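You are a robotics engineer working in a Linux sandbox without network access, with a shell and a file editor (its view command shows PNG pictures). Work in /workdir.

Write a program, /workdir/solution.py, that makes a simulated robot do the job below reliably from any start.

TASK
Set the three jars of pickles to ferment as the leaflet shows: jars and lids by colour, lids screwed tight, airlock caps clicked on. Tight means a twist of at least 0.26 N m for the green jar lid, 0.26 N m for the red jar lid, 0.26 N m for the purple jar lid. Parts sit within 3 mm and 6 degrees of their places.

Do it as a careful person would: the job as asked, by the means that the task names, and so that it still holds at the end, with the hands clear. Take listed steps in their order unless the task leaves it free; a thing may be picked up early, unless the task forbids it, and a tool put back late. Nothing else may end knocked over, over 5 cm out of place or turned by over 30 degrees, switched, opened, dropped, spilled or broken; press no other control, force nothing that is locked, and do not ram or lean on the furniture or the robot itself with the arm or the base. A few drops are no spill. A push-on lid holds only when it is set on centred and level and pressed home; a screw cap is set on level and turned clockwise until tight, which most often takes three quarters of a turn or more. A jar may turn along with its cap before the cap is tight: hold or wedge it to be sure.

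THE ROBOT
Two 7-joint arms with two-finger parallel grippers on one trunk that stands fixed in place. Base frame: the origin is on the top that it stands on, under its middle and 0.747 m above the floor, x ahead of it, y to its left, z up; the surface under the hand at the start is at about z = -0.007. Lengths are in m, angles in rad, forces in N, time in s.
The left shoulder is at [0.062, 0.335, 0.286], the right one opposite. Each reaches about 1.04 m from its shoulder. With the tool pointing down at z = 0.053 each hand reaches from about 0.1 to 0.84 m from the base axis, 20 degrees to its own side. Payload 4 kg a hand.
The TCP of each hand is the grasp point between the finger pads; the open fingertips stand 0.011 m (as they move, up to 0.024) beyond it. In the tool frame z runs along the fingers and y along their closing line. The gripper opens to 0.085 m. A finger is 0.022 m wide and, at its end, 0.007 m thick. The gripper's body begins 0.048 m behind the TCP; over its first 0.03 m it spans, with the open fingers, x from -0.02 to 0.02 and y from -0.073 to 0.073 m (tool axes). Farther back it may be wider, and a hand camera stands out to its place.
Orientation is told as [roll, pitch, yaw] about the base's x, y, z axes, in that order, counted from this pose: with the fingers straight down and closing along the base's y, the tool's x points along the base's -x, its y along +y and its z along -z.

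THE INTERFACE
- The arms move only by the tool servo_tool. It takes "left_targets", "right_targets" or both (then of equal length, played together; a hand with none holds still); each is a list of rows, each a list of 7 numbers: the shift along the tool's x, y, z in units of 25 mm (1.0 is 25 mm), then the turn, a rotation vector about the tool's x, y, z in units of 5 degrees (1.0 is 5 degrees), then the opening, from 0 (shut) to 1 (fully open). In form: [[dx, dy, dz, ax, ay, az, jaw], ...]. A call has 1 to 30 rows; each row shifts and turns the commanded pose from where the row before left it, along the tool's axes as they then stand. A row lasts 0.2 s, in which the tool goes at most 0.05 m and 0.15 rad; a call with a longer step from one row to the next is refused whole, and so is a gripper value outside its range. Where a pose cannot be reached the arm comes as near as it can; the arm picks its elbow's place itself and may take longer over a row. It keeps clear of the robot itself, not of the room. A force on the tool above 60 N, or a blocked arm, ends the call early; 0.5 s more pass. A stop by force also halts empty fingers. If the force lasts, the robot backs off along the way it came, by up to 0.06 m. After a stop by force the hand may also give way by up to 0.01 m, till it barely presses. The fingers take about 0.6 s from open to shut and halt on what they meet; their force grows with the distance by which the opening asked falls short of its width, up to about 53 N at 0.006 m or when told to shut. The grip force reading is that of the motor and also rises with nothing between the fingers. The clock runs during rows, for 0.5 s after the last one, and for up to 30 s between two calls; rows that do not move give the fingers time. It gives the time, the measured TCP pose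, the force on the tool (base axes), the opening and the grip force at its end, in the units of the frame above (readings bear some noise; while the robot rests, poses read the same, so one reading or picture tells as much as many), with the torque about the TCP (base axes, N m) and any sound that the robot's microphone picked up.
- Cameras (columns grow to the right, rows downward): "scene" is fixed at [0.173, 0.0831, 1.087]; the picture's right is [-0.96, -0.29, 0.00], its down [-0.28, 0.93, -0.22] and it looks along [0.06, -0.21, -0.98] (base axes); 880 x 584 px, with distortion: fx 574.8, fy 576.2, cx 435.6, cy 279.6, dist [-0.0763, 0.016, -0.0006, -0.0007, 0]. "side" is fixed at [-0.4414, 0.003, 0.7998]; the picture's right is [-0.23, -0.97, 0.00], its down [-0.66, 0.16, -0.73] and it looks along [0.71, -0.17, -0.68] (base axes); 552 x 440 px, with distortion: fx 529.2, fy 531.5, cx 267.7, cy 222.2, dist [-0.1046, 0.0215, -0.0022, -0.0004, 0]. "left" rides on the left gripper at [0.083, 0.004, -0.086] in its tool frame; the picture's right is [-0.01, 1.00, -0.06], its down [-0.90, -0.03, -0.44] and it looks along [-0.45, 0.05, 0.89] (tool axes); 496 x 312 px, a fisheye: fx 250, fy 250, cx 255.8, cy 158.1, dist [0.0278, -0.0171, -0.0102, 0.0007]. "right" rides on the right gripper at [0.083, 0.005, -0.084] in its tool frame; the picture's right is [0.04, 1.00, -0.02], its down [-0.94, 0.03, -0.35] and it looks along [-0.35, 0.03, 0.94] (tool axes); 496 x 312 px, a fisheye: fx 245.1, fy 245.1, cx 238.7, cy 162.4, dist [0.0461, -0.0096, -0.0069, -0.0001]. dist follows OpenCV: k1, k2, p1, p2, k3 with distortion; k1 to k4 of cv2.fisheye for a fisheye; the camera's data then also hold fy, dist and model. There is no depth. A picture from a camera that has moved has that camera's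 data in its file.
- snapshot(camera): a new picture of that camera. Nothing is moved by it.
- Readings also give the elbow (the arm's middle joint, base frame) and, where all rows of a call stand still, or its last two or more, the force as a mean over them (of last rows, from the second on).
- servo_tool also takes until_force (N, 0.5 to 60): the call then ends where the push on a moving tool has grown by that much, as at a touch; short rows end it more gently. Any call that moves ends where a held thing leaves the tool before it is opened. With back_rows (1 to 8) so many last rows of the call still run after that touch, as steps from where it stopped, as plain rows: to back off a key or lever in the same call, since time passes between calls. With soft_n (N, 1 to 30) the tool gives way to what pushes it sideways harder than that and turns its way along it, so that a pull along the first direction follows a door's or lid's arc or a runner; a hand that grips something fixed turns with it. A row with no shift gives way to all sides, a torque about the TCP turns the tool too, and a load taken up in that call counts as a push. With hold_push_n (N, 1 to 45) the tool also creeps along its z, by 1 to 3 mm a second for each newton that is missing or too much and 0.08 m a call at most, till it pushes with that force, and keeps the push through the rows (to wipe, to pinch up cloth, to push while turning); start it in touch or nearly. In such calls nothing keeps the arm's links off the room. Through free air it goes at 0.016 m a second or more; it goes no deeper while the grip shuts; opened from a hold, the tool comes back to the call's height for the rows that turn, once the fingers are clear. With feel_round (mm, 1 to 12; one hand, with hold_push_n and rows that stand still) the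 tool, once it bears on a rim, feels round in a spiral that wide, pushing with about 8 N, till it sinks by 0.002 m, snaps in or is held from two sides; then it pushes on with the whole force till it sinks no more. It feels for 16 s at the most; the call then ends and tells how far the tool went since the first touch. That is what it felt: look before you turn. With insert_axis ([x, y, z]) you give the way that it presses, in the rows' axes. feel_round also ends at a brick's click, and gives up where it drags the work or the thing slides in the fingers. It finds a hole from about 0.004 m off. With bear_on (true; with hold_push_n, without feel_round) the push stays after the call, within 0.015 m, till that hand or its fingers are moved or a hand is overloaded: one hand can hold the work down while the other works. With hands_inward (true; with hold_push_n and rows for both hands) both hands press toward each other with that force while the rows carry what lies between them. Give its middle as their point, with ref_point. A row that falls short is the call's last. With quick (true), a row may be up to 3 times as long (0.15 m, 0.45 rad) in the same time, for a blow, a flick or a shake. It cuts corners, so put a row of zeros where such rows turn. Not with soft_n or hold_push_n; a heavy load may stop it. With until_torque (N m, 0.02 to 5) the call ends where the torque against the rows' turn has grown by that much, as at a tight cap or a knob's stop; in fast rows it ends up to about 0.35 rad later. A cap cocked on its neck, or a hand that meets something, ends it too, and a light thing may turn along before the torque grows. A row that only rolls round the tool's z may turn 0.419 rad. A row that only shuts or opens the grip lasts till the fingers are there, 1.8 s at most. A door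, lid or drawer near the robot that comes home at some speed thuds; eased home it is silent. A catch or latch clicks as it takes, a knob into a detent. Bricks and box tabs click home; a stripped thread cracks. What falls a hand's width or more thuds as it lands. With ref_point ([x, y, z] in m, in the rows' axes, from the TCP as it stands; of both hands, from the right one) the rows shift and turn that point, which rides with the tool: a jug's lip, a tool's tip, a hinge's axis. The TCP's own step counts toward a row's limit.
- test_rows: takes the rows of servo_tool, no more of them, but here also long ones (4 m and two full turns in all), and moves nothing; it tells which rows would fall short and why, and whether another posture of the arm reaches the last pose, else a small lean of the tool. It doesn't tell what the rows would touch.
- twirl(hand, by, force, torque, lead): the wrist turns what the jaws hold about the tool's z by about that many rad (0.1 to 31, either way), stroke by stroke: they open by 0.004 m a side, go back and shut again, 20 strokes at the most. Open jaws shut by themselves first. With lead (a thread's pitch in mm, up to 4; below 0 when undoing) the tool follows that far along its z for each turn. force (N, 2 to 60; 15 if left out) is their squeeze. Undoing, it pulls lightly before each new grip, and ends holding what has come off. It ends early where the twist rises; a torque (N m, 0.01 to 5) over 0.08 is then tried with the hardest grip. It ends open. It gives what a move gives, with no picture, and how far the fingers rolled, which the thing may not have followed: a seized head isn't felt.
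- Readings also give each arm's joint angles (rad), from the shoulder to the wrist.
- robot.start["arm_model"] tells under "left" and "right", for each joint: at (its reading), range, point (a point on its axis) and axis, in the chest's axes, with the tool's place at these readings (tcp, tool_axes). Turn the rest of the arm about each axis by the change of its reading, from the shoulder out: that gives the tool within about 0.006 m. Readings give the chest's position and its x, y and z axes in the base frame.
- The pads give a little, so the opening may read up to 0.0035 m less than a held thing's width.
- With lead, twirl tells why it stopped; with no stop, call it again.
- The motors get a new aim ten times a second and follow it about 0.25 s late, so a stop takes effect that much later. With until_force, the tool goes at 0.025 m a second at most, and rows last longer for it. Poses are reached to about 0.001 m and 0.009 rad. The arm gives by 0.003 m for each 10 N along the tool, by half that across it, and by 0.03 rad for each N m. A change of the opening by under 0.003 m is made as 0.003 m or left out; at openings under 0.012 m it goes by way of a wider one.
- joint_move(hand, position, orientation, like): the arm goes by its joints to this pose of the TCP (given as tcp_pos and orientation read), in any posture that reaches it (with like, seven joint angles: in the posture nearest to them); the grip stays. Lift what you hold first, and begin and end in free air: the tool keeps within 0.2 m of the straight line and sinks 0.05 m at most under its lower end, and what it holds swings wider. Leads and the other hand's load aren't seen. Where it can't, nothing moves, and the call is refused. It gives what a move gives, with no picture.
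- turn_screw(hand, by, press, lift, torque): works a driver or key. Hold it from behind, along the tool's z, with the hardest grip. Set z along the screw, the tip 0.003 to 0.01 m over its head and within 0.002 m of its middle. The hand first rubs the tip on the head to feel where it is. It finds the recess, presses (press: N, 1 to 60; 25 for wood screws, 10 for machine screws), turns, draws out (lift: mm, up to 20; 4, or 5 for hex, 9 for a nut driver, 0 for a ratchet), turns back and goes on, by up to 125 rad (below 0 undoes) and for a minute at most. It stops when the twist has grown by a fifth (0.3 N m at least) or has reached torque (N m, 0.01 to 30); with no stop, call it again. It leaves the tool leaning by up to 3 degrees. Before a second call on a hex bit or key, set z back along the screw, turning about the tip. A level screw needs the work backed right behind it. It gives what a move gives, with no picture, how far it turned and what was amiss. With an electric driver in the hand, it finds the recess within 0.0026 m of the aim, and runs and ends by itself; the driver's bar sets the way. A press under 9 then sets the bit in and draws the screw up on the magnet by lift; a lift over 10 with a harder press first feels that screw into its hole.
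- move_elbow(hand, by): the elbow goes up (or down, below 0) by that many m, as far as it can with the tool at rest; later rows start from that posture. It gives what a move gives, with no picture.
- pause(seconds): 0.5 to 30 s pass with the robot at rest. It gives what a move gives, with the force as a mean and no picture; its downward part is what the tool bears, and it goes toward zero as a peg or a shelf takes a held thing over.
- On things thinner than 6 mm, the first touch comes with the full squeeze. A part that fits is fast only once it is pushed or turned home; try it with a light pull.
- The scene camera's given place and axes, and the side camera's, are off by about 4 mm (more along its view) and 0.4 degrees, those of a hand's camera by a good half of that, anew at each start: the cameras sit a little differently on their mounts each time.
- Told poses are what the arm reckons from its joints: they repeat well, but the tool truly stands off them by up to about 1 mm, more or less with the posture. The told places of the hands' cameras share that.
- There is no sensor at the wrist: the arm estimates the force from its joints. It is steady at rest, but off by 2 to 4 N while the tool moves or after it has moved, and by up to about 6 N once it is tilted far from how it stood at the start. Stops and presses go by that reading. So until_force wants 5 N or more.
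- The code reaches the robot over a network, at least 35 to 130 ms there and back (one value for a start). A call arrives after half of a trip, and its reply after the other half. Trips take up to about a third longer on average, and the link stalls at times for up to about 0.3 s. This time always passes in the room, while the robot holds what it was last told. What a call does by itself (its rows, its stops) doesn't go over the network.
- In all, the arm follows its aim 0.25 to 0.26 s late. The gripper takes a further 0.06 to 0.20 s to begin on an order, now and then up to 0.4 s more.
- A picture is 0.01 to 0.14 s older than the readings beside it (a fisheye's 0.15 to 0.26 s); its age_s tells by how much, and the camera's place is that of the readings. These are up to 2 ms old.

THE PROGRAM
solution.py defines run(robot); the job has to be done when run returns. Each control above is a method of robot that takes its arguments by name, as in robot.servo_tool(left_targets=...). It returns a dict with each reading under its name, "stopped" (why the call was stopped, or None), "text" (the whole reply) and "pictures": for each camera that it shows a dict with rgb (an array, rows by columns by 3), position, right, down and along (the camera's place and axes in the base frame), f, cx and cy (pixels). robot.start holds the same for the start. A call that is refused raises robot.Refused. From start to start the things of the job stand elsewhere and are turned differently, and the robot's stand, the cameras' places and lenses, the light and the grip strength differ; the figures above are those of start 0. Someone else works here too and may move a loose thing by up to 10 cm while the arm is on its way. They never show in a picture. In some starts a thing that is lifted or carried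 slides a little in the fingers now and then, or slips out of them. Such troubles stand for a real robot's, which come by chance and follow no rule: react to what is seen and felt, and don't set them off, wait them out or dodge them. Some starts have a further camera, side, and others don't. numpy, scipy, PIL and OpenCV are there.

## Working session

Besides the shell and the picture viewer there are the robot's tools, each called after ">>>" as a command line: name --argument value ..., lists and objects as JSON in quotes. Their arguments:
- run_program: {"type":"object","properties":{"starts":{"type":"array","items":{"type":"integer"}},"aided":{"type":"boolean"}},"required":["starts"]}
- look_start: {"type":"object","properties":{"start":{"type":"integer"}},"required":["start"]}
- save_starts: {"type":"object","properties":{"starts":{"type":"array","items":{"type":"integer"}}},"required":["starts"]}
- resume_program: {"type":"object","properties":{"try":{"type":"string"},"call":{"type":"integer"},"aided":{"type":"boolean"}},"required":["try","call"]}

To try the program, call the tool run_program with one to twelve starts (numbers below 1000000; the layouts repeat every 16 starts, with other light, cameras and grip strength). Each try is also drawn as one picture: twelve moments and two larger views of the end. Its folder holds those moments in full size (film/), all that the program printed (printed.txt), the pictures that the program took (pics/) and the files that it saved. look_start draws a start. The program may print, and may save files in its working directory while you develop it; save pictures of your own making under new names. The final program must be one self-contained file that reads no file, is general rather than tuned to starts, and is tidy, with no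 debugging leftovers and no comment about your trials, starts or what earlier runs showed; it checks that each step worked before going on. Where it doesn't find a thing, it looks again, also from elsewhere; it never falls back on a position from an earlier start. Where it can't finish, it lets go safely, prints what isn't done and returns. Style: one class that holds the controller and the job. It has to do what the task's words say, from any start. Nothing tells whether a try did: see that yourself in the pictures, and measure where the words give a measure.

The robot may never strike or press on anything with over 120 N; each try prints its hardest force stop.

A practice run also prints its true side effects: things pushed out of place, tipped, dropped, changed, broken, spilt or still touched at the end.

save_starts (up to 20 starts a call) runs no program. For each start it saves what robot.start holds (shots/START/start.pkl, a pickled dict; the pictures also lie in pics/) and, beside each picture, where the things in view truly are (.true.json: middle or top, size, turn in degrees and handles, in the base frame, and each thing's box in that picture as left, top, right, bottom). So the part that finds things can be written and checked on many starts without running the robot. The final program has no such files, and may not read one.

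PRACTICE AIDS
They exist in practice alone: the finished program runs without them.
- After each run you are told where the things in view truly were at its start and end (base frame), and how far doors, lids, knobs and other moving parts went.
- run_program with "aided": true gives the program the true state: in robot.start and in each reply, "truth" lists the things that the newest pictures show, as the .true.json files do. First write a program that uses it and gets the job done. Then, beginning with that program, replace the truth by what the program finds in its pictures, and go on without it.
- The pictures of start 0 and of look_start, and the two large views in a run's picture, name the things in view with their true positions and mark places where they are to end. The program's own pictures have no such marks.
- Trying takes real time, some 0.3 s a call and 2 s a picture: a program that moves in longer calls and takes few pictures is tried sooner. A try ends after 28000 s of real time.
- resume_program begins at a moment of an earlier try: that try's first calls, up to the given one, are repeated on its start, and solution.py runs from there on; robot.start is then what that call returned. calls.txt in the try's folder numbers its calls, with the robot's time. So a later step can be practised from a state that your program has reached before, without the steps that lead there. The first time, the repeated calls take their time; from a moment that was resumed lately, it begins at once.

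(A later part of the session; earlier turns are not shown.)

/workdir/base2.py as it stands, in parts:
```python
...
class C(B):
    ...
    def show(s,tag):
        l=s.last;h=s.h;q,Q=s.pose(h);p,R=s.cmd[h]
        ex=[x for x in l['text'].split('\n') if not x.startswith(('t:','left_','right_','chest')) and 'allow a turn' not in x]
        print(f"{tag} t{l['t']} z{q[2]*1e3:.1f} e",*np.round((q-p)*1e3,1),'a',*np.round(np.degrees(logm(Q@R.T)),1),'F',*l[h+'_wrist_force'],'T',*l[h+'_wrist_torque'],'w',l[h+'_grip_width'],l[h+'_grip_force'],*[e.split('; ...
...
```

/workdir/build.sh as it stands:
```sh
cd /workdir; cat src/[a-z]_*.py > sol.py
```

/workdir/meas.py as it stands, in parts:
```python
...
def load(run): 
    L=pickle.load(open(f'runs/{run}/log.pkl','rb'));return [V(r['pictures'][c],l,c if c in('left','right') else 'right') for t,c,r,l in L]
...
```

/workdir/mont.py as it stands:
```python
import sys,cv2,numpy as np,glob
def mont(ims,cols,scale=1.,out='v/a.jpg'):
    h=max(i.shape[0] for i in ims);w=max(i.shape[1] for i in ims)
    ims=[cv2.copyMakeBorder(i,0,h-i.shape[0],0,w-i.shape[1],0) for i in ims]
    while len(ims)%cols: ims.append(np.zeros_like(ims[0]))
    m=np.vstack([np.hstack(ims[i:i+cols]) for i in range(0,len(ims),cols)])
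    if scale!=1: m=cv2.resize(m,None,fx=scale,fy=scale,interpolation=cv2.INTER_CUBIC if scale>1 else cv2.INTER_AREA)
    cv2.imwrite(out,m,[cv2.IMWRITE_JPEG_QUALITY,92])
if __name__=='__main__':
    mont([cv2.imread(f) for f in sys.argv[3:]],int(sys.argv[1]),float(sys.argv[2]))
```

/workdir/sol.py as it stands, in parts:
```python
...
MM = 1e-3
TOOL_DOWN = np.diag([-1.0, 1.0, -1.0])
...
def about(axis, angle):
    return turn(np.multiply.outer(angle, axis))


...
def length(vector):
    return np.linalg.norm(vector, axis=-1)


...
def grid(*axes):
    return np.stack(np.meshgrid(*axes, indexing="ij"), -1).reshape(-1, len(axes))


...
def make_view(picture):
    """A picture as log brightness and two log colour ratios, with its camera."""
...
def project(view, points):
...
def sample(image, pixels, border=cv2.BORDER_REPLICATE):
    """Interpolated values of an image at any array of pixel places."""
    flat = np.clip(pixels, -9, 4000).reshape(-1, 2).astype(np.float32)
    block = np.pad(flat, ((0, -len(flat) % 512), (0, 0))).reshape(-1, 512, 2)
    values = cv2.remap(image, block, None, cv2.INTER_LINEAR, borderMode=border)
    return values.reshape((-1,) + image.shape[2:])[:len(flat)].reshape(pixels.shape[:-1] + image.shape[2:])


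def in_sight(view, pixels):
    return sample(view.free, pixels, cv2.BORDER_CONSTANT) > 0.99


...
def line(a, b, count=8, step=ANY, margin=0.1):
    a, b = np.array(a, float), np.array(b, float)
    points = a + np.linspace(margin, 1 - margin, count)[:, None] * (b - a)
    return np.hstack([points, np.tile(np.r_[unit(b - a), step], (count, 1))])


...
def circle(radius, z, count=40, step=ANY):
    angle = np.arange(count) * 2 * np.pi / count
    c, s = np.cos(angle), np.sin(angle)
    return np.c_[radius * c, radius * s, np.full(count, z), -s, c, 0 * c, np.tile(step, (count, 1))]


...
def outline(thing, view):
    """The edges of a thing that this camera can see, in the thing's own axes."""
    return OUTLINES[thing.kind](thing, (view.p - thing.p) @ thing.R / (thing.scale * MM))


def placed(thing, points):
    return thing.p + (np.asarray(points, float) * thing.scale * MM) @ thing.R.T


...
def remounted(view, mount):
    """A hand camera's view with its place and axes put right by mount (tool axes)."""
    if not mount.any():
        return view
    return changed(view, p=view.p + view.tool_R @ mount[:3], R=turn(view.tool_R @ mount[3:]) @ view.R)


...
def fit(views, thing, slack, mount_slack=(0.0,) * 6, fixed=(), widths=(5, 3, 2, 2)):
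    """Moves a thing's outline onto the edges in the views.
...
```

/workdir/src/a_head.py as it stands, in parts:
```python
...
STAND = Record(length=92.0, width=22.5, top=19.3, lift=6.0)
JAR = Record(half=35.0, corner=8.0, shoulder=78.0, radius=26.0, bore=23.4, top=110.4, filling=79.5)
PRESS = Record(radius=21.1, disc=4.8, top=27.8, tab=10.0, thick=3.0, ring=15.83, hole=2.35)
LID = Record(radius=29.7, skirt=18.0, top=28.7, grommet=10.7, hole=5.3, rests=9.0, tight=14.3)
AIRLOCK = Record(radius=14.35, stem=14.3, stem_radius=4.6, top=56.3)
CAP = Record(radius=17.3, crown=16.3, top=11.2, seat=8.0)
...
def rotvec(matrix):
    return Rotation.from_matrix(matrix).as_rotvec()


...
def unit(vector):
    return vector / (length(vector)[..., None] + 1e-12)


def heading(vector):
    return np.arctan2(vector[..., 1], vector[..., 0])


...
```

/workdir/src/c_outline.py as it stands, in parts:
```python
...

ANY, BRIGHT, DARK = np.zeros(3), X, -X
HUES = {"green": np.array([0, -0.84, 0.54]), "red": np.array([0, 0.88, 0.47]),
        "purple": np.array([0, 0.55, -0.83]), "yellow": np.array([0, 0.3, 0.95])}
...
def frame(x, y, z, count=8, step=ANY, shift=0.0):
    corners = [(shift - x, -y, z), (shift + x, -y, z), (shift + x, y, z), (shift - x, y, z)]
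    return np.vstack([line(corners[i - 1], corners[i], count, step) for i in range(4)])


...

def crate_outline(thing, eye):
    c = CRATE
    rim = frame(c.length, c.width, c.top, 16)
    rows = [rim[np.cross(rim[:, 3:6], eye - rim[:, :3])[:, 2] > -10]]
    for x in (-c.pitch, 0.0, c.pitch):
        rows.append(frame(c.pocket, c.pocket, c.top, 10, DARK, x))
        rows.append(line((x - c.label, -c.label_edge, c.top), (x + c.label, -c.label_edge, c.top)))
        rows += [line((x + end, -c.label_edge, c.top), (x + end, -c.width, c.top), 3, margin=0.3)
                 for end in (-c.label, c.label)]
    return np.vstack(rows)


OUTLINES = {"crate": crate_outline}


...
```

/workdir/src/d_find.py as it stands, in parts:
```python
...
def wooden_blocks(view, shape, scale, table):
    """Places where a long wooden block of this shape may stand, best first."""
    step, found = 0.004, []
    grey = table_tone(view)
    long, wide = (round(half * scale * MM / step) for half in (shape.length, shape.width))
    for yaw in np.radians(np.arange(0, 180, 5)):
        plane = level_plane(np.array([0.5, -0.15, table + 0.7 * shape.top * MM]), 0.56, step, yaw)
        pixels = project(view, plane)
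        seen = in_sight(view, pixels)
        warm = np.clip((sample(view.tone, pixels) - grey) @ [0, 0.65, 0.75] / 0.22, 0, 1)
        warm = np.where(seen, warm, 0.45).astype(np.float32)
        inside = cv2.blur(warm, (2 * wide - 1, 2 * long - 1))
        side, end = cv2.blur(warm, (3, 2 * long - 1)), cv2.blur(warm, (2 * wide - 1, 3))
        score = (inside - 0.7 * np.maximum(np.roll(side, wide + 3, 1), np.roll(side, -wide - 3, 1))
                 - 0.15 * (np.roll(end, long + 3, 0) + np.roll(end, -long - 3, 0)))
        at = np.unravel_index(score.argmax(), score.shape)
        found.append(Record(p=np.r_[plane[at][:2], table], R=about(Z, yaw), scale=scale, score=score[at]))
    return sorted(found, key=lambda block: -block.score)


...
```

View /workdir/v/a.jpg

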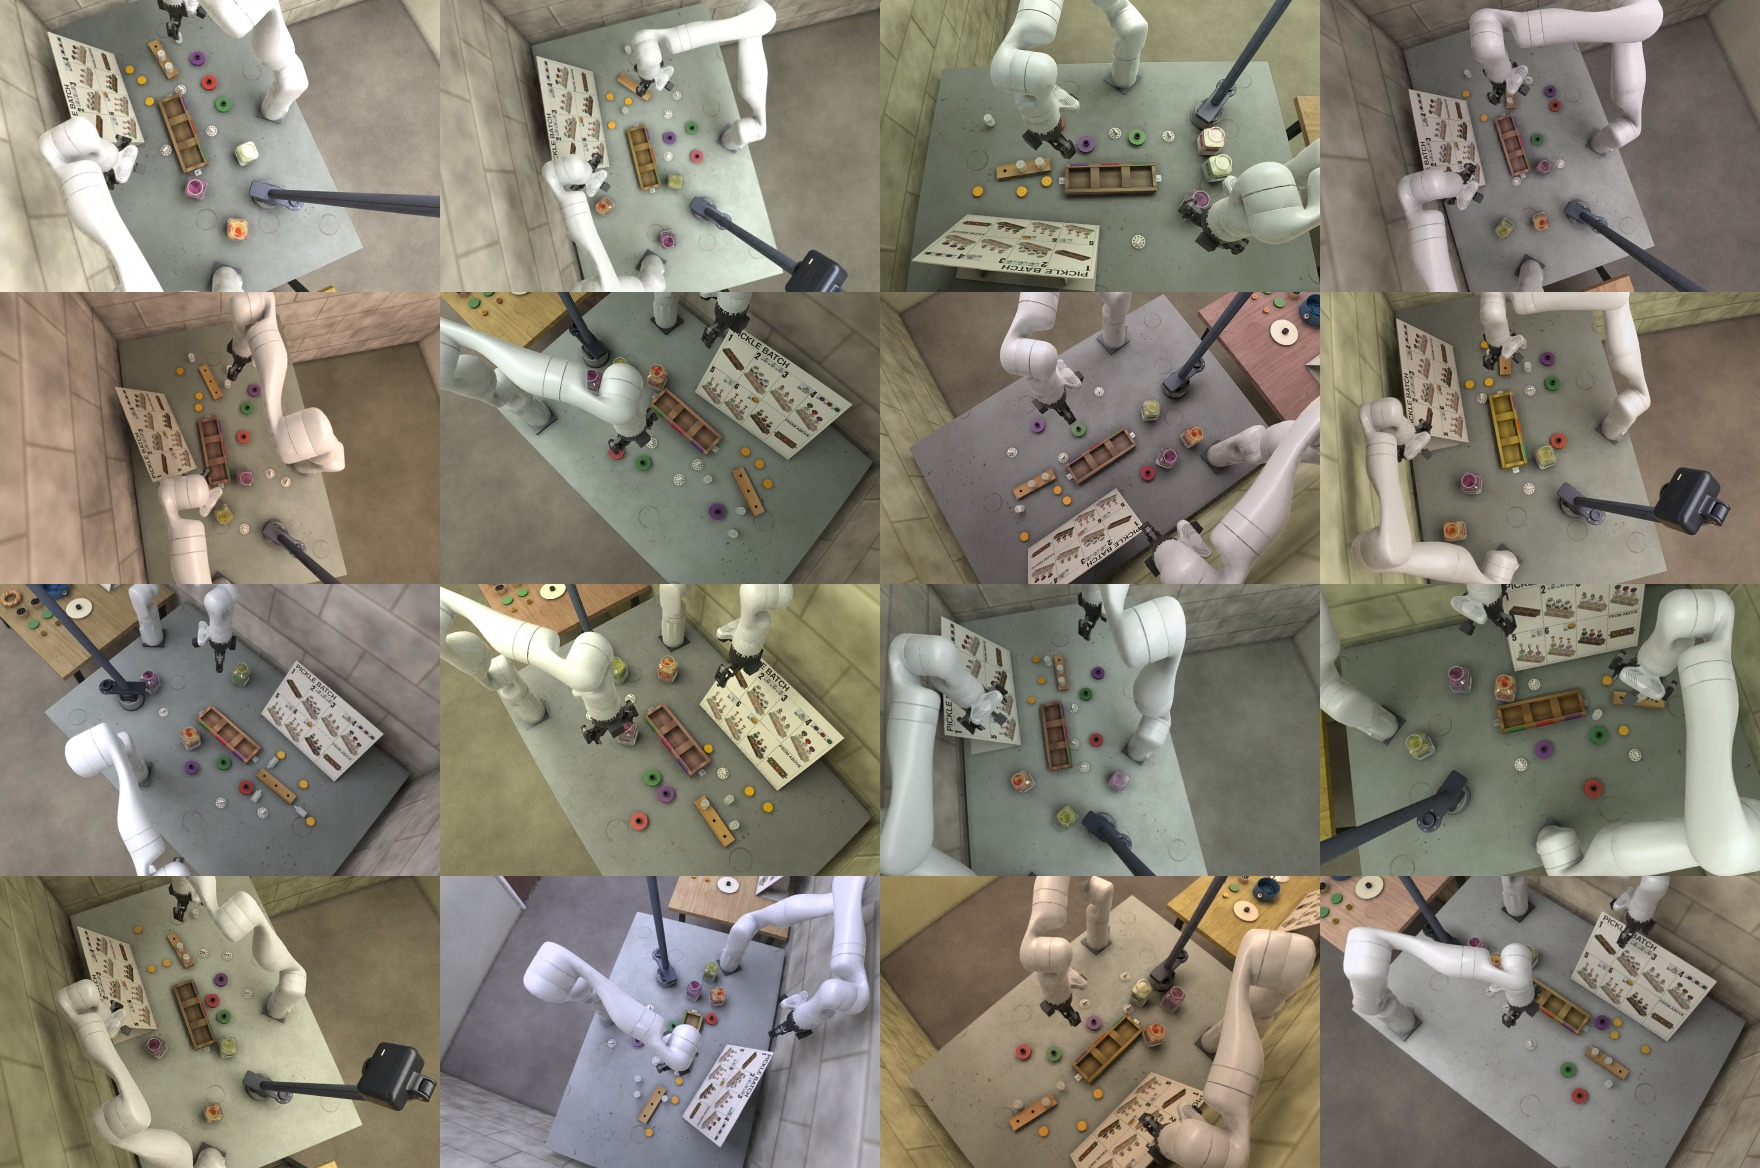

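```bash
cd /workdir && python3 -c "
import pickle;from mont import mont
L=pickle.load(open('runs/006_start0/log.pkl','rb'))
mont([L[i][2]['pictures'][L[i][1]]['rgb'][...,::-1] for i in (8,10,12,13,16,19,20,22,26,29,32,9)],3,1.2)
L=pickle.load(open('runs/007_start0/log.pkl','rb'))
print([(i,l[0]) for i,l in enumerate(L)])
mont([l[2]['pictures'][l[1]]['rgb'][...,::-1] for l in L],4,.95,'v/b.jpg')
"
```

```text
[(0, 'cabbage pickle jar'), (1, 'cabbage pickle jar'), (2, 'cabbage pickle jar'), (3, 'pickle press'), (4, 'pickle press'), (5, 'pickle press'), (6, 'pickle press'), (7, 'purple jar lid'), (8, 'purple jar lid'), (9, 'purple jar lid'), (10, 'purple jar lid'), (11, 'purple jar lid'), (12, 'airlock'), (13, 'airlock'), (14, 'airlock'), (15, 'airlock'), (16, 'airlock cap'), (17, 'airlock cap'), (18, 'airlock cap'), (19, 'airlock cap')]
```

View /workdir/v/a.jpg

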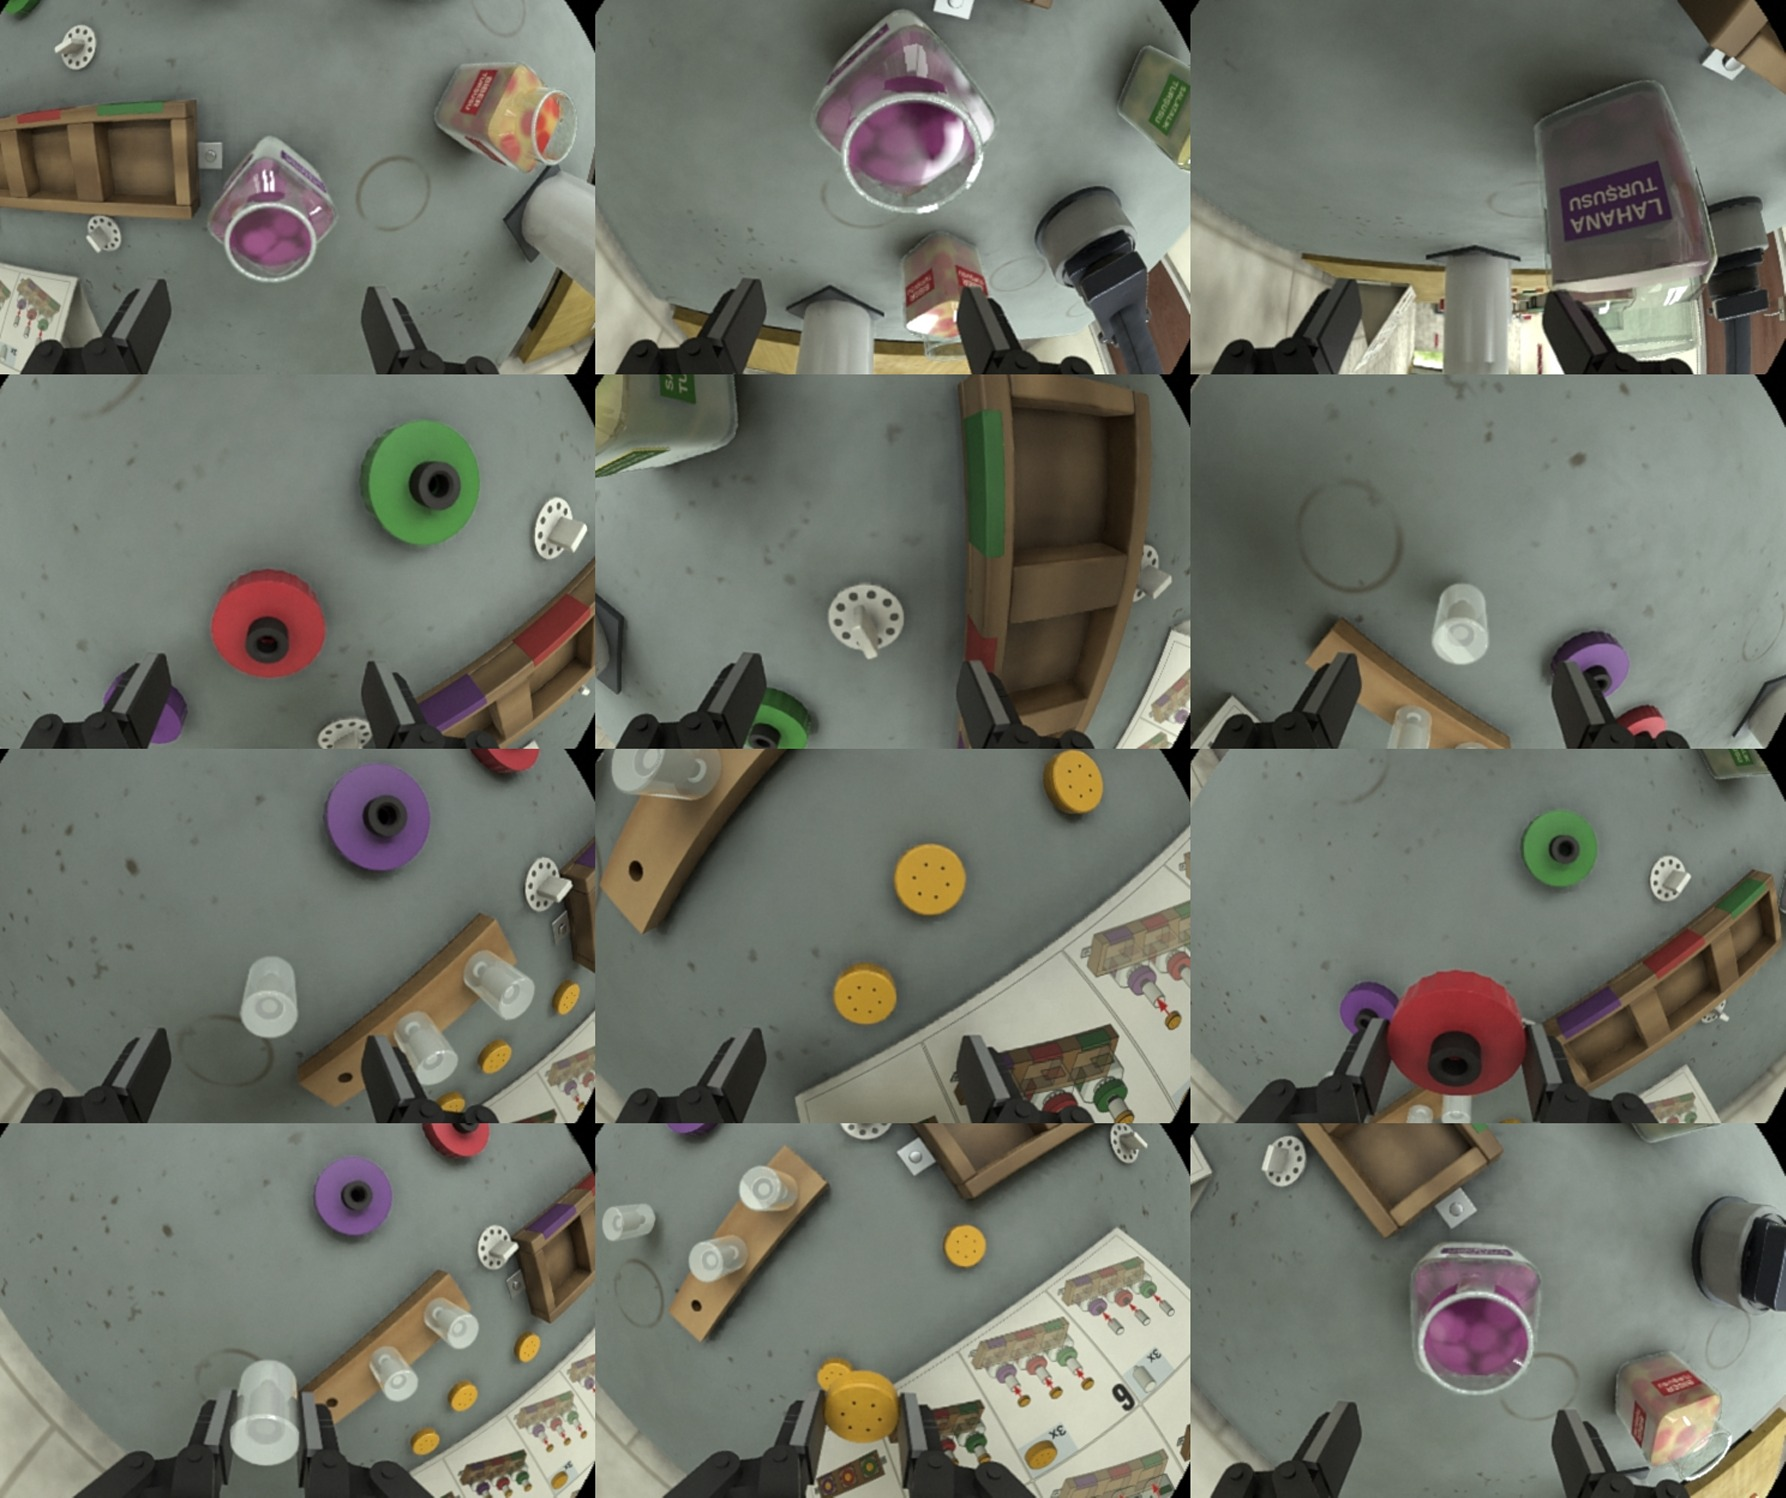

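View /workdir/v/b.jpg

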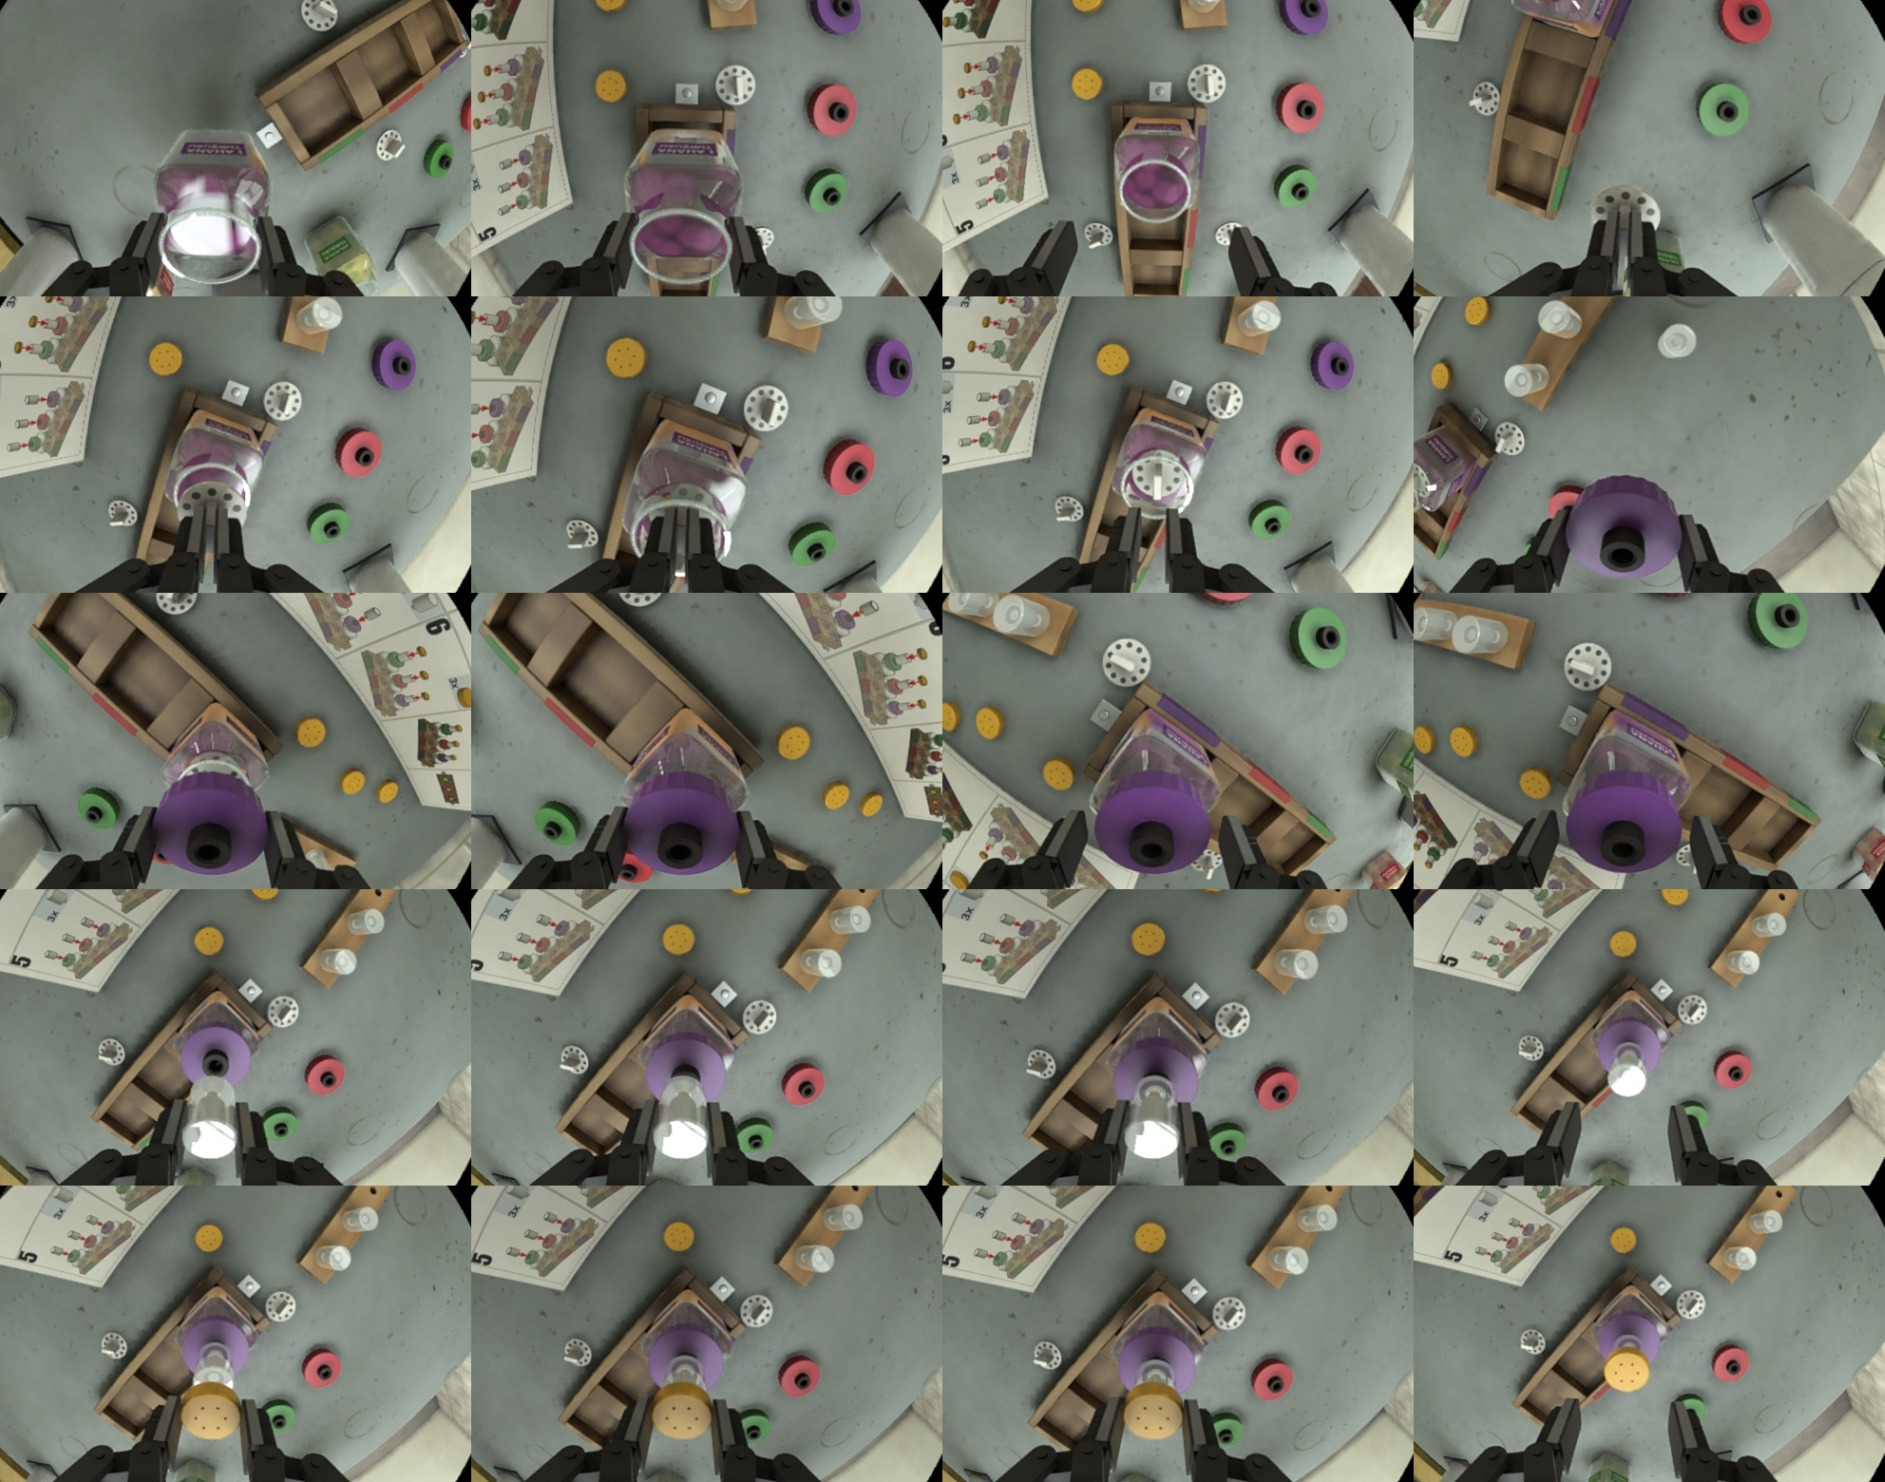

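```bash
cd /workdir && cat > dv.py <<'EOF'
from sol import *
import pickle,glob,time,sys,json,os
from mont import mont
np.set_printoptions(precision=3,suppress=True,linewidth=170)
def Rof(o): return Rotation.from_euler('xyz',o).as_matrix()@TOOL_DOWN
def oldlog(path):
    out=[]
    for tag,cam,r,last in pickle.load(open(path,'rb')):
        v=make_view(r['pictures'][cam]);v.rgb=r['pictures'][cam]['rgb'];v.truth=r.get('truth');v.cam=cam;v.tag=tag
        if cam in('left','right'): v.tool_R=Rof(last[cam+'_orientation']);v.tool_p=np.array(last[cam+'_tcp_pos']);v.w=last[cam+'_grip_width']
        out.append(v)
    return out
def draw(v,things,half=60,zoom=3,centre=None,whole=False):
    if not isinstance(things,(list,tuple)): things=[things]
    im=cv2.resize(np.ascontiguousarray((v.rgb[...,::-1]*(0.6+0.4*v.free[...,None])).astype(np.uint8)),None,fx=zoom,fy=zoom,interpolation=cv2.INTER_CUBIC)
    for t in things[::-1]:
        px=project(v,placed(t,outline(t,v)[:,:3]))
        for q in px: cv2.circle(im,tuple(int(x) for x in np.round((np.clip(q,-999,3000)+.5)*zoom-.5)),1,(0,0,255),-1)
    if whole: return im
    c=px.mean(0) if centre is None else project(v,centre)
    return cv2.getRectSubPix(im,(int(2*half*zoom),)*2,tuple(float(x) for x in np.round(np.clip(c,0,v.rgb.shape[1::-1])*zoom)))
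EOF
cat > t3.py <<'EOF'
from dv import *
V=oldlog('runs/006_start0/log.pkl')
c=Record(kind='crate',p=np.array([.3685,-.1345,-.0068]),R=about(Z,np.radians(-51.92)),scale=1.)
c=fit(V[:8],c,[.01,.01,.01,0,0,.02,.03],[.003]*3+[.005]*3,widths=(8,5,3,2,2));print(c);pickle.dump(c,open('c0.pkl','wb'))
V=[remounted(v,c.mount) for v in V]
ims=[]
for p,yaw in (((.253,.053),-90),((.072,.146),14),((.113,-.121),129)):
  cand=[]
  for i,v in enumerate(V[:26]):
    for k in range(4):
        R=about(Z,np.radians(yaw+90*k));P=np.r_[p,-.0068];eye=(v.p-P)@R-[.035,0,.05]
        pts=P+grid([.035],np.arange(-50,50.1,.25)*MM,np.arange(120,-10.1,-.25)*MM).reshape(401,-1,3).transpose(1,0,2)@R.T
        px=project(v,pts)
        if in_sight(v,px).mean()>.9: cand.append((eye[0]/length(eye)**3,i,px))
  for s,i,px in sorted(cand,key=lambda x:-x[0])[:4 if yaw==-90 else 2]:
        im=np.ascontiguousarray(sample(V[i].rgb,px)[...,::-1])
        for z in range(0,121,10): cv2.line(im,(0,(120-z)*4),(12,(120-z)*4),(0,0,255));cv2.putText(im,str(z),(14,(120-z)*4+4),0,.35,(0,0,255))
        for y in range(-40,41,10): cv2.line(im,(200+4*y,505),(200+4*y,520),(0,0,255))
        ims.append(im)
mont(ims,4)
EOF
python3 t3.py
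```

```text
namespace(kind='crate', p=array([ 0.369, -0.134, -0.009]), R=array([[ 0.615,  0.788,  0.   ],
       [-0.788,  0.615,  0.   ],
       [ 0.   ,  0.   ,  1.   ]]), scale=np.float64(1.001005672012197), mount=array([ 0.003, -0.   ,  0.   , -0.002, -0.005, -0.002]), support=np.float64(0.9367049305322298), seen=np.float64(0.9176401869158879))
```

View /workdir/v/a.jpg

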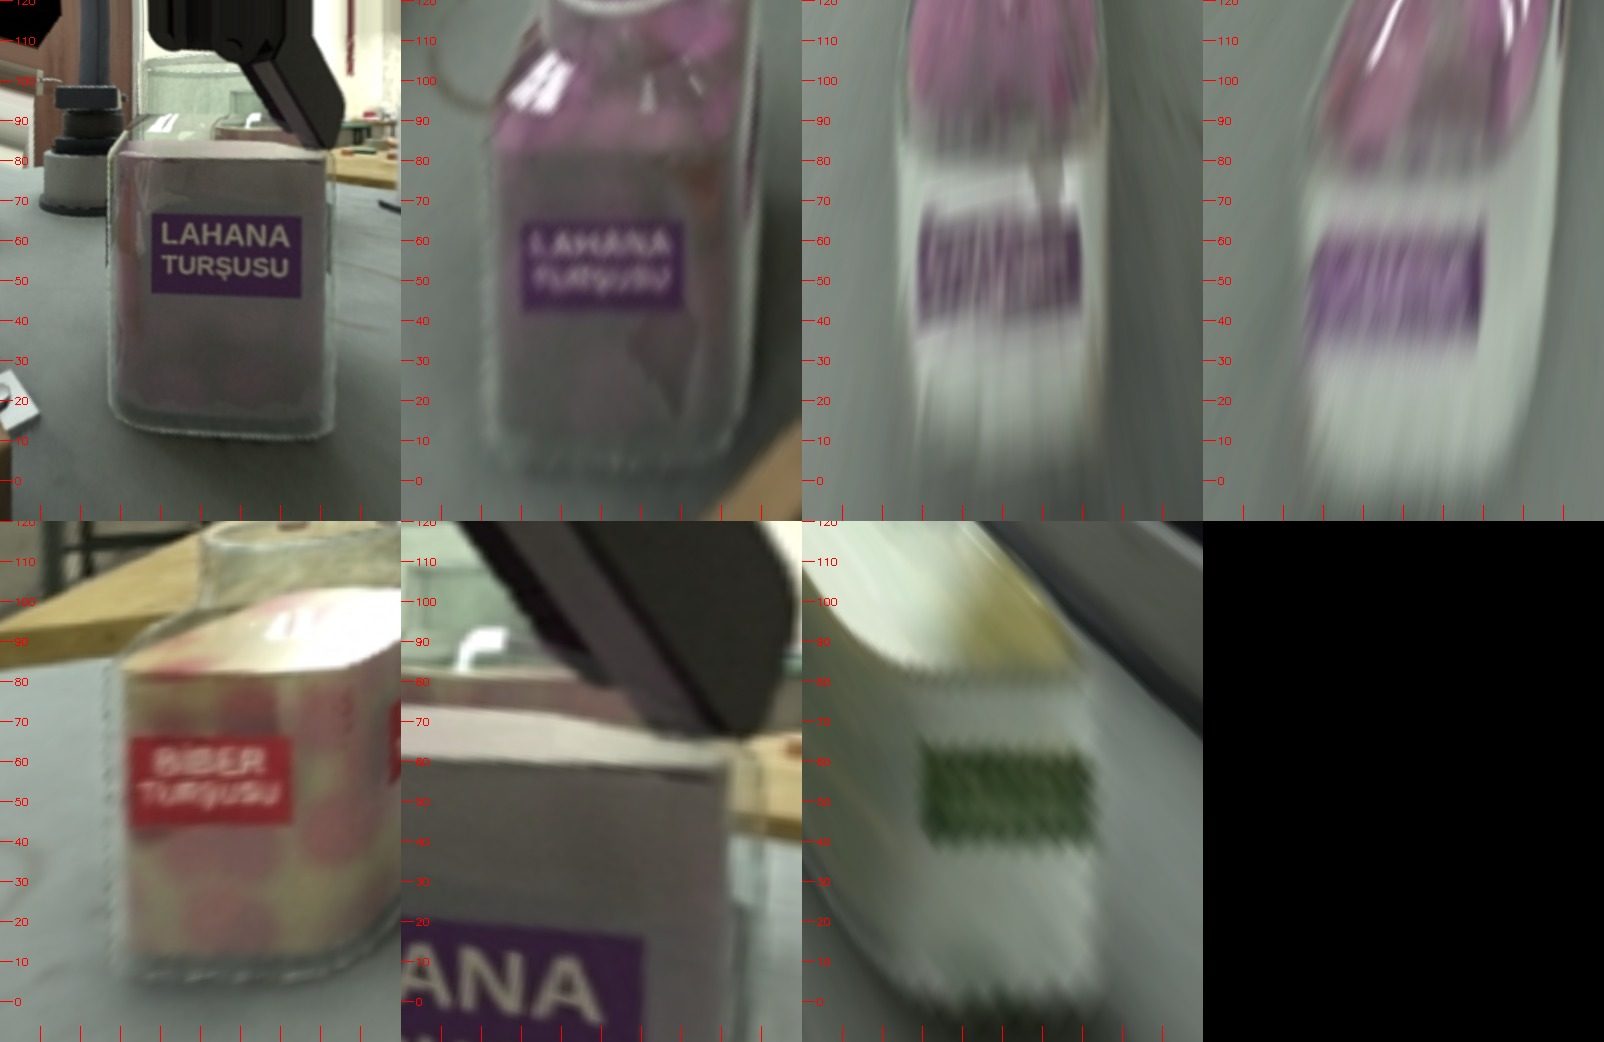

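```bash
cd /workdir && python3 - <<'EOF'
s=open('src/c_outline.py').read()
s=s.replace('''def crate_outline(''','''def drum(radius, low, high, eye, step, count=40):
    """The silhouette of an upright cylinder."""
    top, foot = circle(radius, high, count, step), circle(radius, low, count, step)
    facing = top[:, :2] @ eye[:2] > radius ** 2
    top[facing, 6:] *= -1
    foot[~facing, 6:] *= -1
    rows = [top[facing != (eye[2] > high)], foot[facing != (eye[2] < low)]]
    if facing.any():
        for sense, ends in ((1, (low, high)), (-1, (high, low))):
            rim = about(Z, heading(eye) + sense * np.arccos(radius / length(eye[:2]))) @ X * radius
            dots = int(count * (high - low) / (6 * radius) * length(unit(eye)[:2]))
            rows.append(line(rim + ends[0] * Z, rim + ends[1] * Z, dots, step))
    return np.vstack(rows)


def crate_outline(''')
s=s.replace('''OUTLINES = {"crate": crate_outline}
''','''def stand_outline(thing, eye):
    top, foot = (frame(STAND.length, STAND.width, z, 14, WOOD) for z in (STAND.top, 0.0))
    facing = np.cross(top[:, 3:6], eye - top[:, :3])[:, 2] < 0
    return np.vstack([top[~facing], foot[facing]])


def leaflet_outline(thing, eye):
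    s = LEAFLET
    corners = [(-s.length, 0, 0), (s.length, 0, 0), (s.length, s.lean, s.top), (-s.length, s.lean, s.top)]
    rows = np.vstack([line(corners[i - 1], corners[i], 30, BRIGHT, 0.02) for i in range(4)])
    return rows if unit(eye) @ unit(np.array([0, -s.top, s.lean])) > 0.1 else rows[:0]


def jar_labels(eye):
    """The turns that lead to those faces of a jar whose labels show."""
    faces = about(Z, np.arange(4) * np.pi / 2)
    return [face for face in faces if unit(eye @ face - [JAR.half, 0, JAR.label_low])[0] > 0.15]


def jar_outline(thing, eye):
    j = JAR
    rows = [circle(j.radius, j.top, 40, BRIGHT), circle(j.bore, j.top, 40, DARK)]
    for face in jar_labels(eye):
        corners = [face @ (j.half, y, z) for y, z in ((-j.label, j.label_low), (j.label, j.label_low),
                                                       (j.label, j.label_high), (-j.label, j.label_high))]
        step = 0.6 * DARK + 0.7 * HUES.get(thing.colour, ANY)
        rows += [line(corners[i - 1], corners[i], (4, 14)[i % 2], step) for i in range(4)]
    return np.vstack(rows)


def press_outline(thing, eye):
    p = PRESS
    rows = [circle(p.radius, p.disc, 40, BRIGHT)]
    for centre in circle(p.ring, 0.0, 10)[:, :3]:
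        rows.append(circle(p.hole, p.disc, 6, DARK) + np.r_[centre, np.zeros(6)])
    rows = np.vstack(rows)
    sight = rows[:, None, :3] + unit(eye - rows[:, None, :3]) * np.arange(0, 50, 2.0)[:, None]
    behind_tab = (np.abs(sight) < [p.tab + 1, p.thick + 1, p.top + 1]).all(-1).any(-1)
    return np.vstack([rows[~behind_tab], frame(p.tab, p.thick, p.top, 8, BRIGHT)])


def lid_outline(thing, eye):
    return np.vstack([drum(LID.radius, 0.0, LID.skirt, eye, HUES[thing.colour], 48),
                      drum(LID.grommet, LID.skirt, LID.top, eye, 0.6 * (DARK - HUES[thing.colour]), 32)])


def airlock_outline(thing, eye):
    a = AIRLOCK
    body, top = drum(a.radius, a.stem, a.top, eye, BRIGHT), circle(a.radius, a.top, 40, BRIGHT)
    if eye[2] > a.top + 0.7 * length(eye[:2]):
        return np.vstack([body, top])
    return np.vstack([body, drum(a.stem_radius, 0.0, a.stem, eye, BRIGHT, 16)])


def cap_outline(thing, eye):
    return drum(CAP.radius, 0.0, CAP.top, eye, HUES["yellow"], 48)


OUTLINES = {"crate": crate_outline, "stand": stand_outline, "leaflet": leaflet_outline, "jar": jar_outline,
            "press": press_outline, "lid": lid_outline, "airlock": airlock_outline, "cap": cap_outline}
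''')
s=s.replace('ANY, BRIGHT, DARK = np.zeros(3), X, -X','ANY, BRIGHT, DARK, WOOD = np.zeros(3), X, -X, np.array([0, 0.65, 0.75])')
open('src/c_outline.py','w').write(s)
s=open('src/a_head.py').read()
s=s.replace('JAR = Record(half=35.0, corner=8.0, shoulder=78.0, radius=26.0, bore=23.4, top=110.4, filling=79.5)','''LEAFLET = Record(length=210.0, lean=151.0, top=265.0, depth=190.0)
JAR = Record(half=35.0, corner=8.0, shoulder=88.0, radius=26.0, bore=23.4, top=110.4, filling=79.5,
             label=20.7, label_low=42.0, label_high=65.0)''')
open('src/a_head.py','w').write(s)
s=open('src/d_find.py').read().replace('@ [0, 0.65, 0.75]','@ WOOD');open('src/d_find.py','w').write(s)
EOF
sh build.sh
cat >> dv.py <<'EOF'
KIND={'cucumber pickle jar':('jar','green'),'pepper pickle jar':('jar','red'),'cabbage pickle jar':('jar','purple'),'pickle press':('press',None),'airlock':('airlock',None),'airlock cap':('cap',None),'green jar lid':('lid','green'),'red jar lid':('lid','red'),'purple jar lid':('lid','purple'),'airlock stand':('stand',None)}
def true_things(T,scale):
    out=[]
    for t in T or []:
        if t['name'] in KIND:
            k,c=KIND[t['name']];H=dict(jar=JAR,press=PRESS,airlock=AIRLOCK,cap=CAP,lid=LID,stand=STAND)[k].top*scale*MM
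            out.append(Record(kind=k,colour=c,p=np.array(t['centre'])-Z*H/2,R=about(Z,np.radians(t['yaw'])),scale=scale,tilt=t['tilt'],raw=t))
    return out
EOF
cat > t3.py <<'EOF'
from dv import *
c=pickle.load(open('c0.pkl','rb'));print(c.p*1e3,c.mount*1e3)
V=[remounted(v,c.mount) for v in oldlog('runs/006_start0/log.pkl')]
ims=[]
for i,k in [(8,'jar'),(9,'jar'),(10,'jar'),(11,'jar'),(12,'jar'),(13,'lid'),(14,'lid'),(15,'lid'),(16,'press'),(17,'press'),(18,'press'),(19,'airlock'),(20,'airlock'),(21,'airlock'),(22,'cap'),(23,'cap'),(24,'cap'),(20,'stand')]:
    v=V[i];T=[t for t in true_things(v.truth,1) if t.kind==k];t=min(T,key=lambda t:length(project(v,t.p)-[240,190]))
    t.p[2]=c.p[2]
    f=fit([v],t,[.004,.004,0,0,0,.1 if k in('jar','press','stand') else 0,.03])
    print(i,k,t.p*1e3,(f.p-t.p)*1e3,np.array([np.degrees(rotvec(f.R@t.R.T)[2]),f.scale,f.support,f.seen]))
    h={'jar':110,'stand':110,'lid':66}.get(k,44);ims.append(draw(v,f,h,154/h))
mont(ims,6)
EOF
python3 t3.py; grep -h '"airlock"' shots/8/pics/000_scene.true.json | python3 -c "
import json,sys
for t in json.load(sys.stdin)['things']:
    if t['name']=='airlock' or 'leaf' in t['name']: print(t)"
```

```text
[ 368.517 -134.29    -8.737] [ 2.925 -0.209  0.335 -2.129 -4.712 -2.334]
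8 jar [253.     53.     -8.737] [-0.735  0.586  0.   ] [0.356 0.997 0.989 1.   ]
9 jar [253.     53.     -8.737] [-0.812 -0.124  0.   ] [0.    0.998 0.998 1.   ]
10 jar [ 72.    146.     -8.737] [-2.138  2.079  0.   ] [0.425 0.979 0.505 1.   ]
11 jar [ 72.    146.     -8.737] [-3.313  4.642  0.   ] [0.703 1.018 0.697 1.   ]
12 jar [ 72.    146.     -8.737] [-0.35   0.041  0.   ] [-0.     0.994  0.146  1.   ]
13 lid [ 333.    -362.      -8.737] [ 1.542 -0.353  0.   ] [0.    1.006 0.995 1.   ]
14 lid [ 333.    -362.      -8.737] [ 0.12  -0.441  0.   ] [0.    0.994 0.96  1.   ]
15 lid [ 333.    -362.      -8.737] [ 0.525 -1.816  0.   ] [0.    0.999 0.944 1.   ]
16 press [ 266.    -176.      -8.737] [0.108 0.313 0.   ] [-0.424  1.014  0.952  1.   ]
17 press [ 266.    -176.      -8.737] [-0.414  0.56   0.   ] [-0.204  1.012  0.965  1.   ]
18 press [ 266.    -176.      -8.737] [-0.538  0.879  0.   ] [-0.015  1.011  0.969  1.   ]
19 airlock [ 511.    -508.      -8.737] [-0.647 -0.424  0.   ] [0.    0.993 0.955 1.   ]
20 airlock [ 511.    -508.      -8.737] [-0.798  0.002  0.   ] [0.    0.998 0.979 1.   ]
21 airlock [ 547.    -408.      -8.737] [0.496 0.605 0.   ] [0.    1.022 0.334 1.   ]
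22 cap [ 665.    -325.      -8.737] [0.329 0.698 0.   ] [0.    0.981 0.992 1.   ]
23 cap [ 665.    -325.      -8.737] [-0.208  0.346  0.   ] [0.    0.969 0.882 1.   ]
24 cap [ 665.    -325.      -8.737] [-0.001  2.694  0.   ] [0.    0.994 0.962 1.   ]
20 stand [ 547.    -408.      -8.737] [1.029 1.229 0.   ] [0.271 1.007 0.853 1.   ]
{'name': 'airlock', 'centre': [0.598, -0.272, 0.005], 'size': [0.027, 0.027, 0.052], 'yaw': -42.0, 'tilt': 90, 'foot_top_z': [-0.013, 0.023], 'box': [534, 345, 557, 368]}
{'name': 'airlock', 'centre': [0.536, -0.405, 0.005], 'size': [0.027, 0.027, 0.052], 'yaw': 145.0, 'tilt': 90, 'foot_top_z': [-0.011, 0.022], 'box': [501, 411, 524, 437]}
{'name': 'airlock', 'centre': [0.7, -0.459, 0.005], 'size': [0.027, 0.027, 0.052], 'yaw': -129.0, 'tilt': 90, 'foot_top_z': [-0.014, 0.024], 'box': [588, 443, 615, 468]}
```

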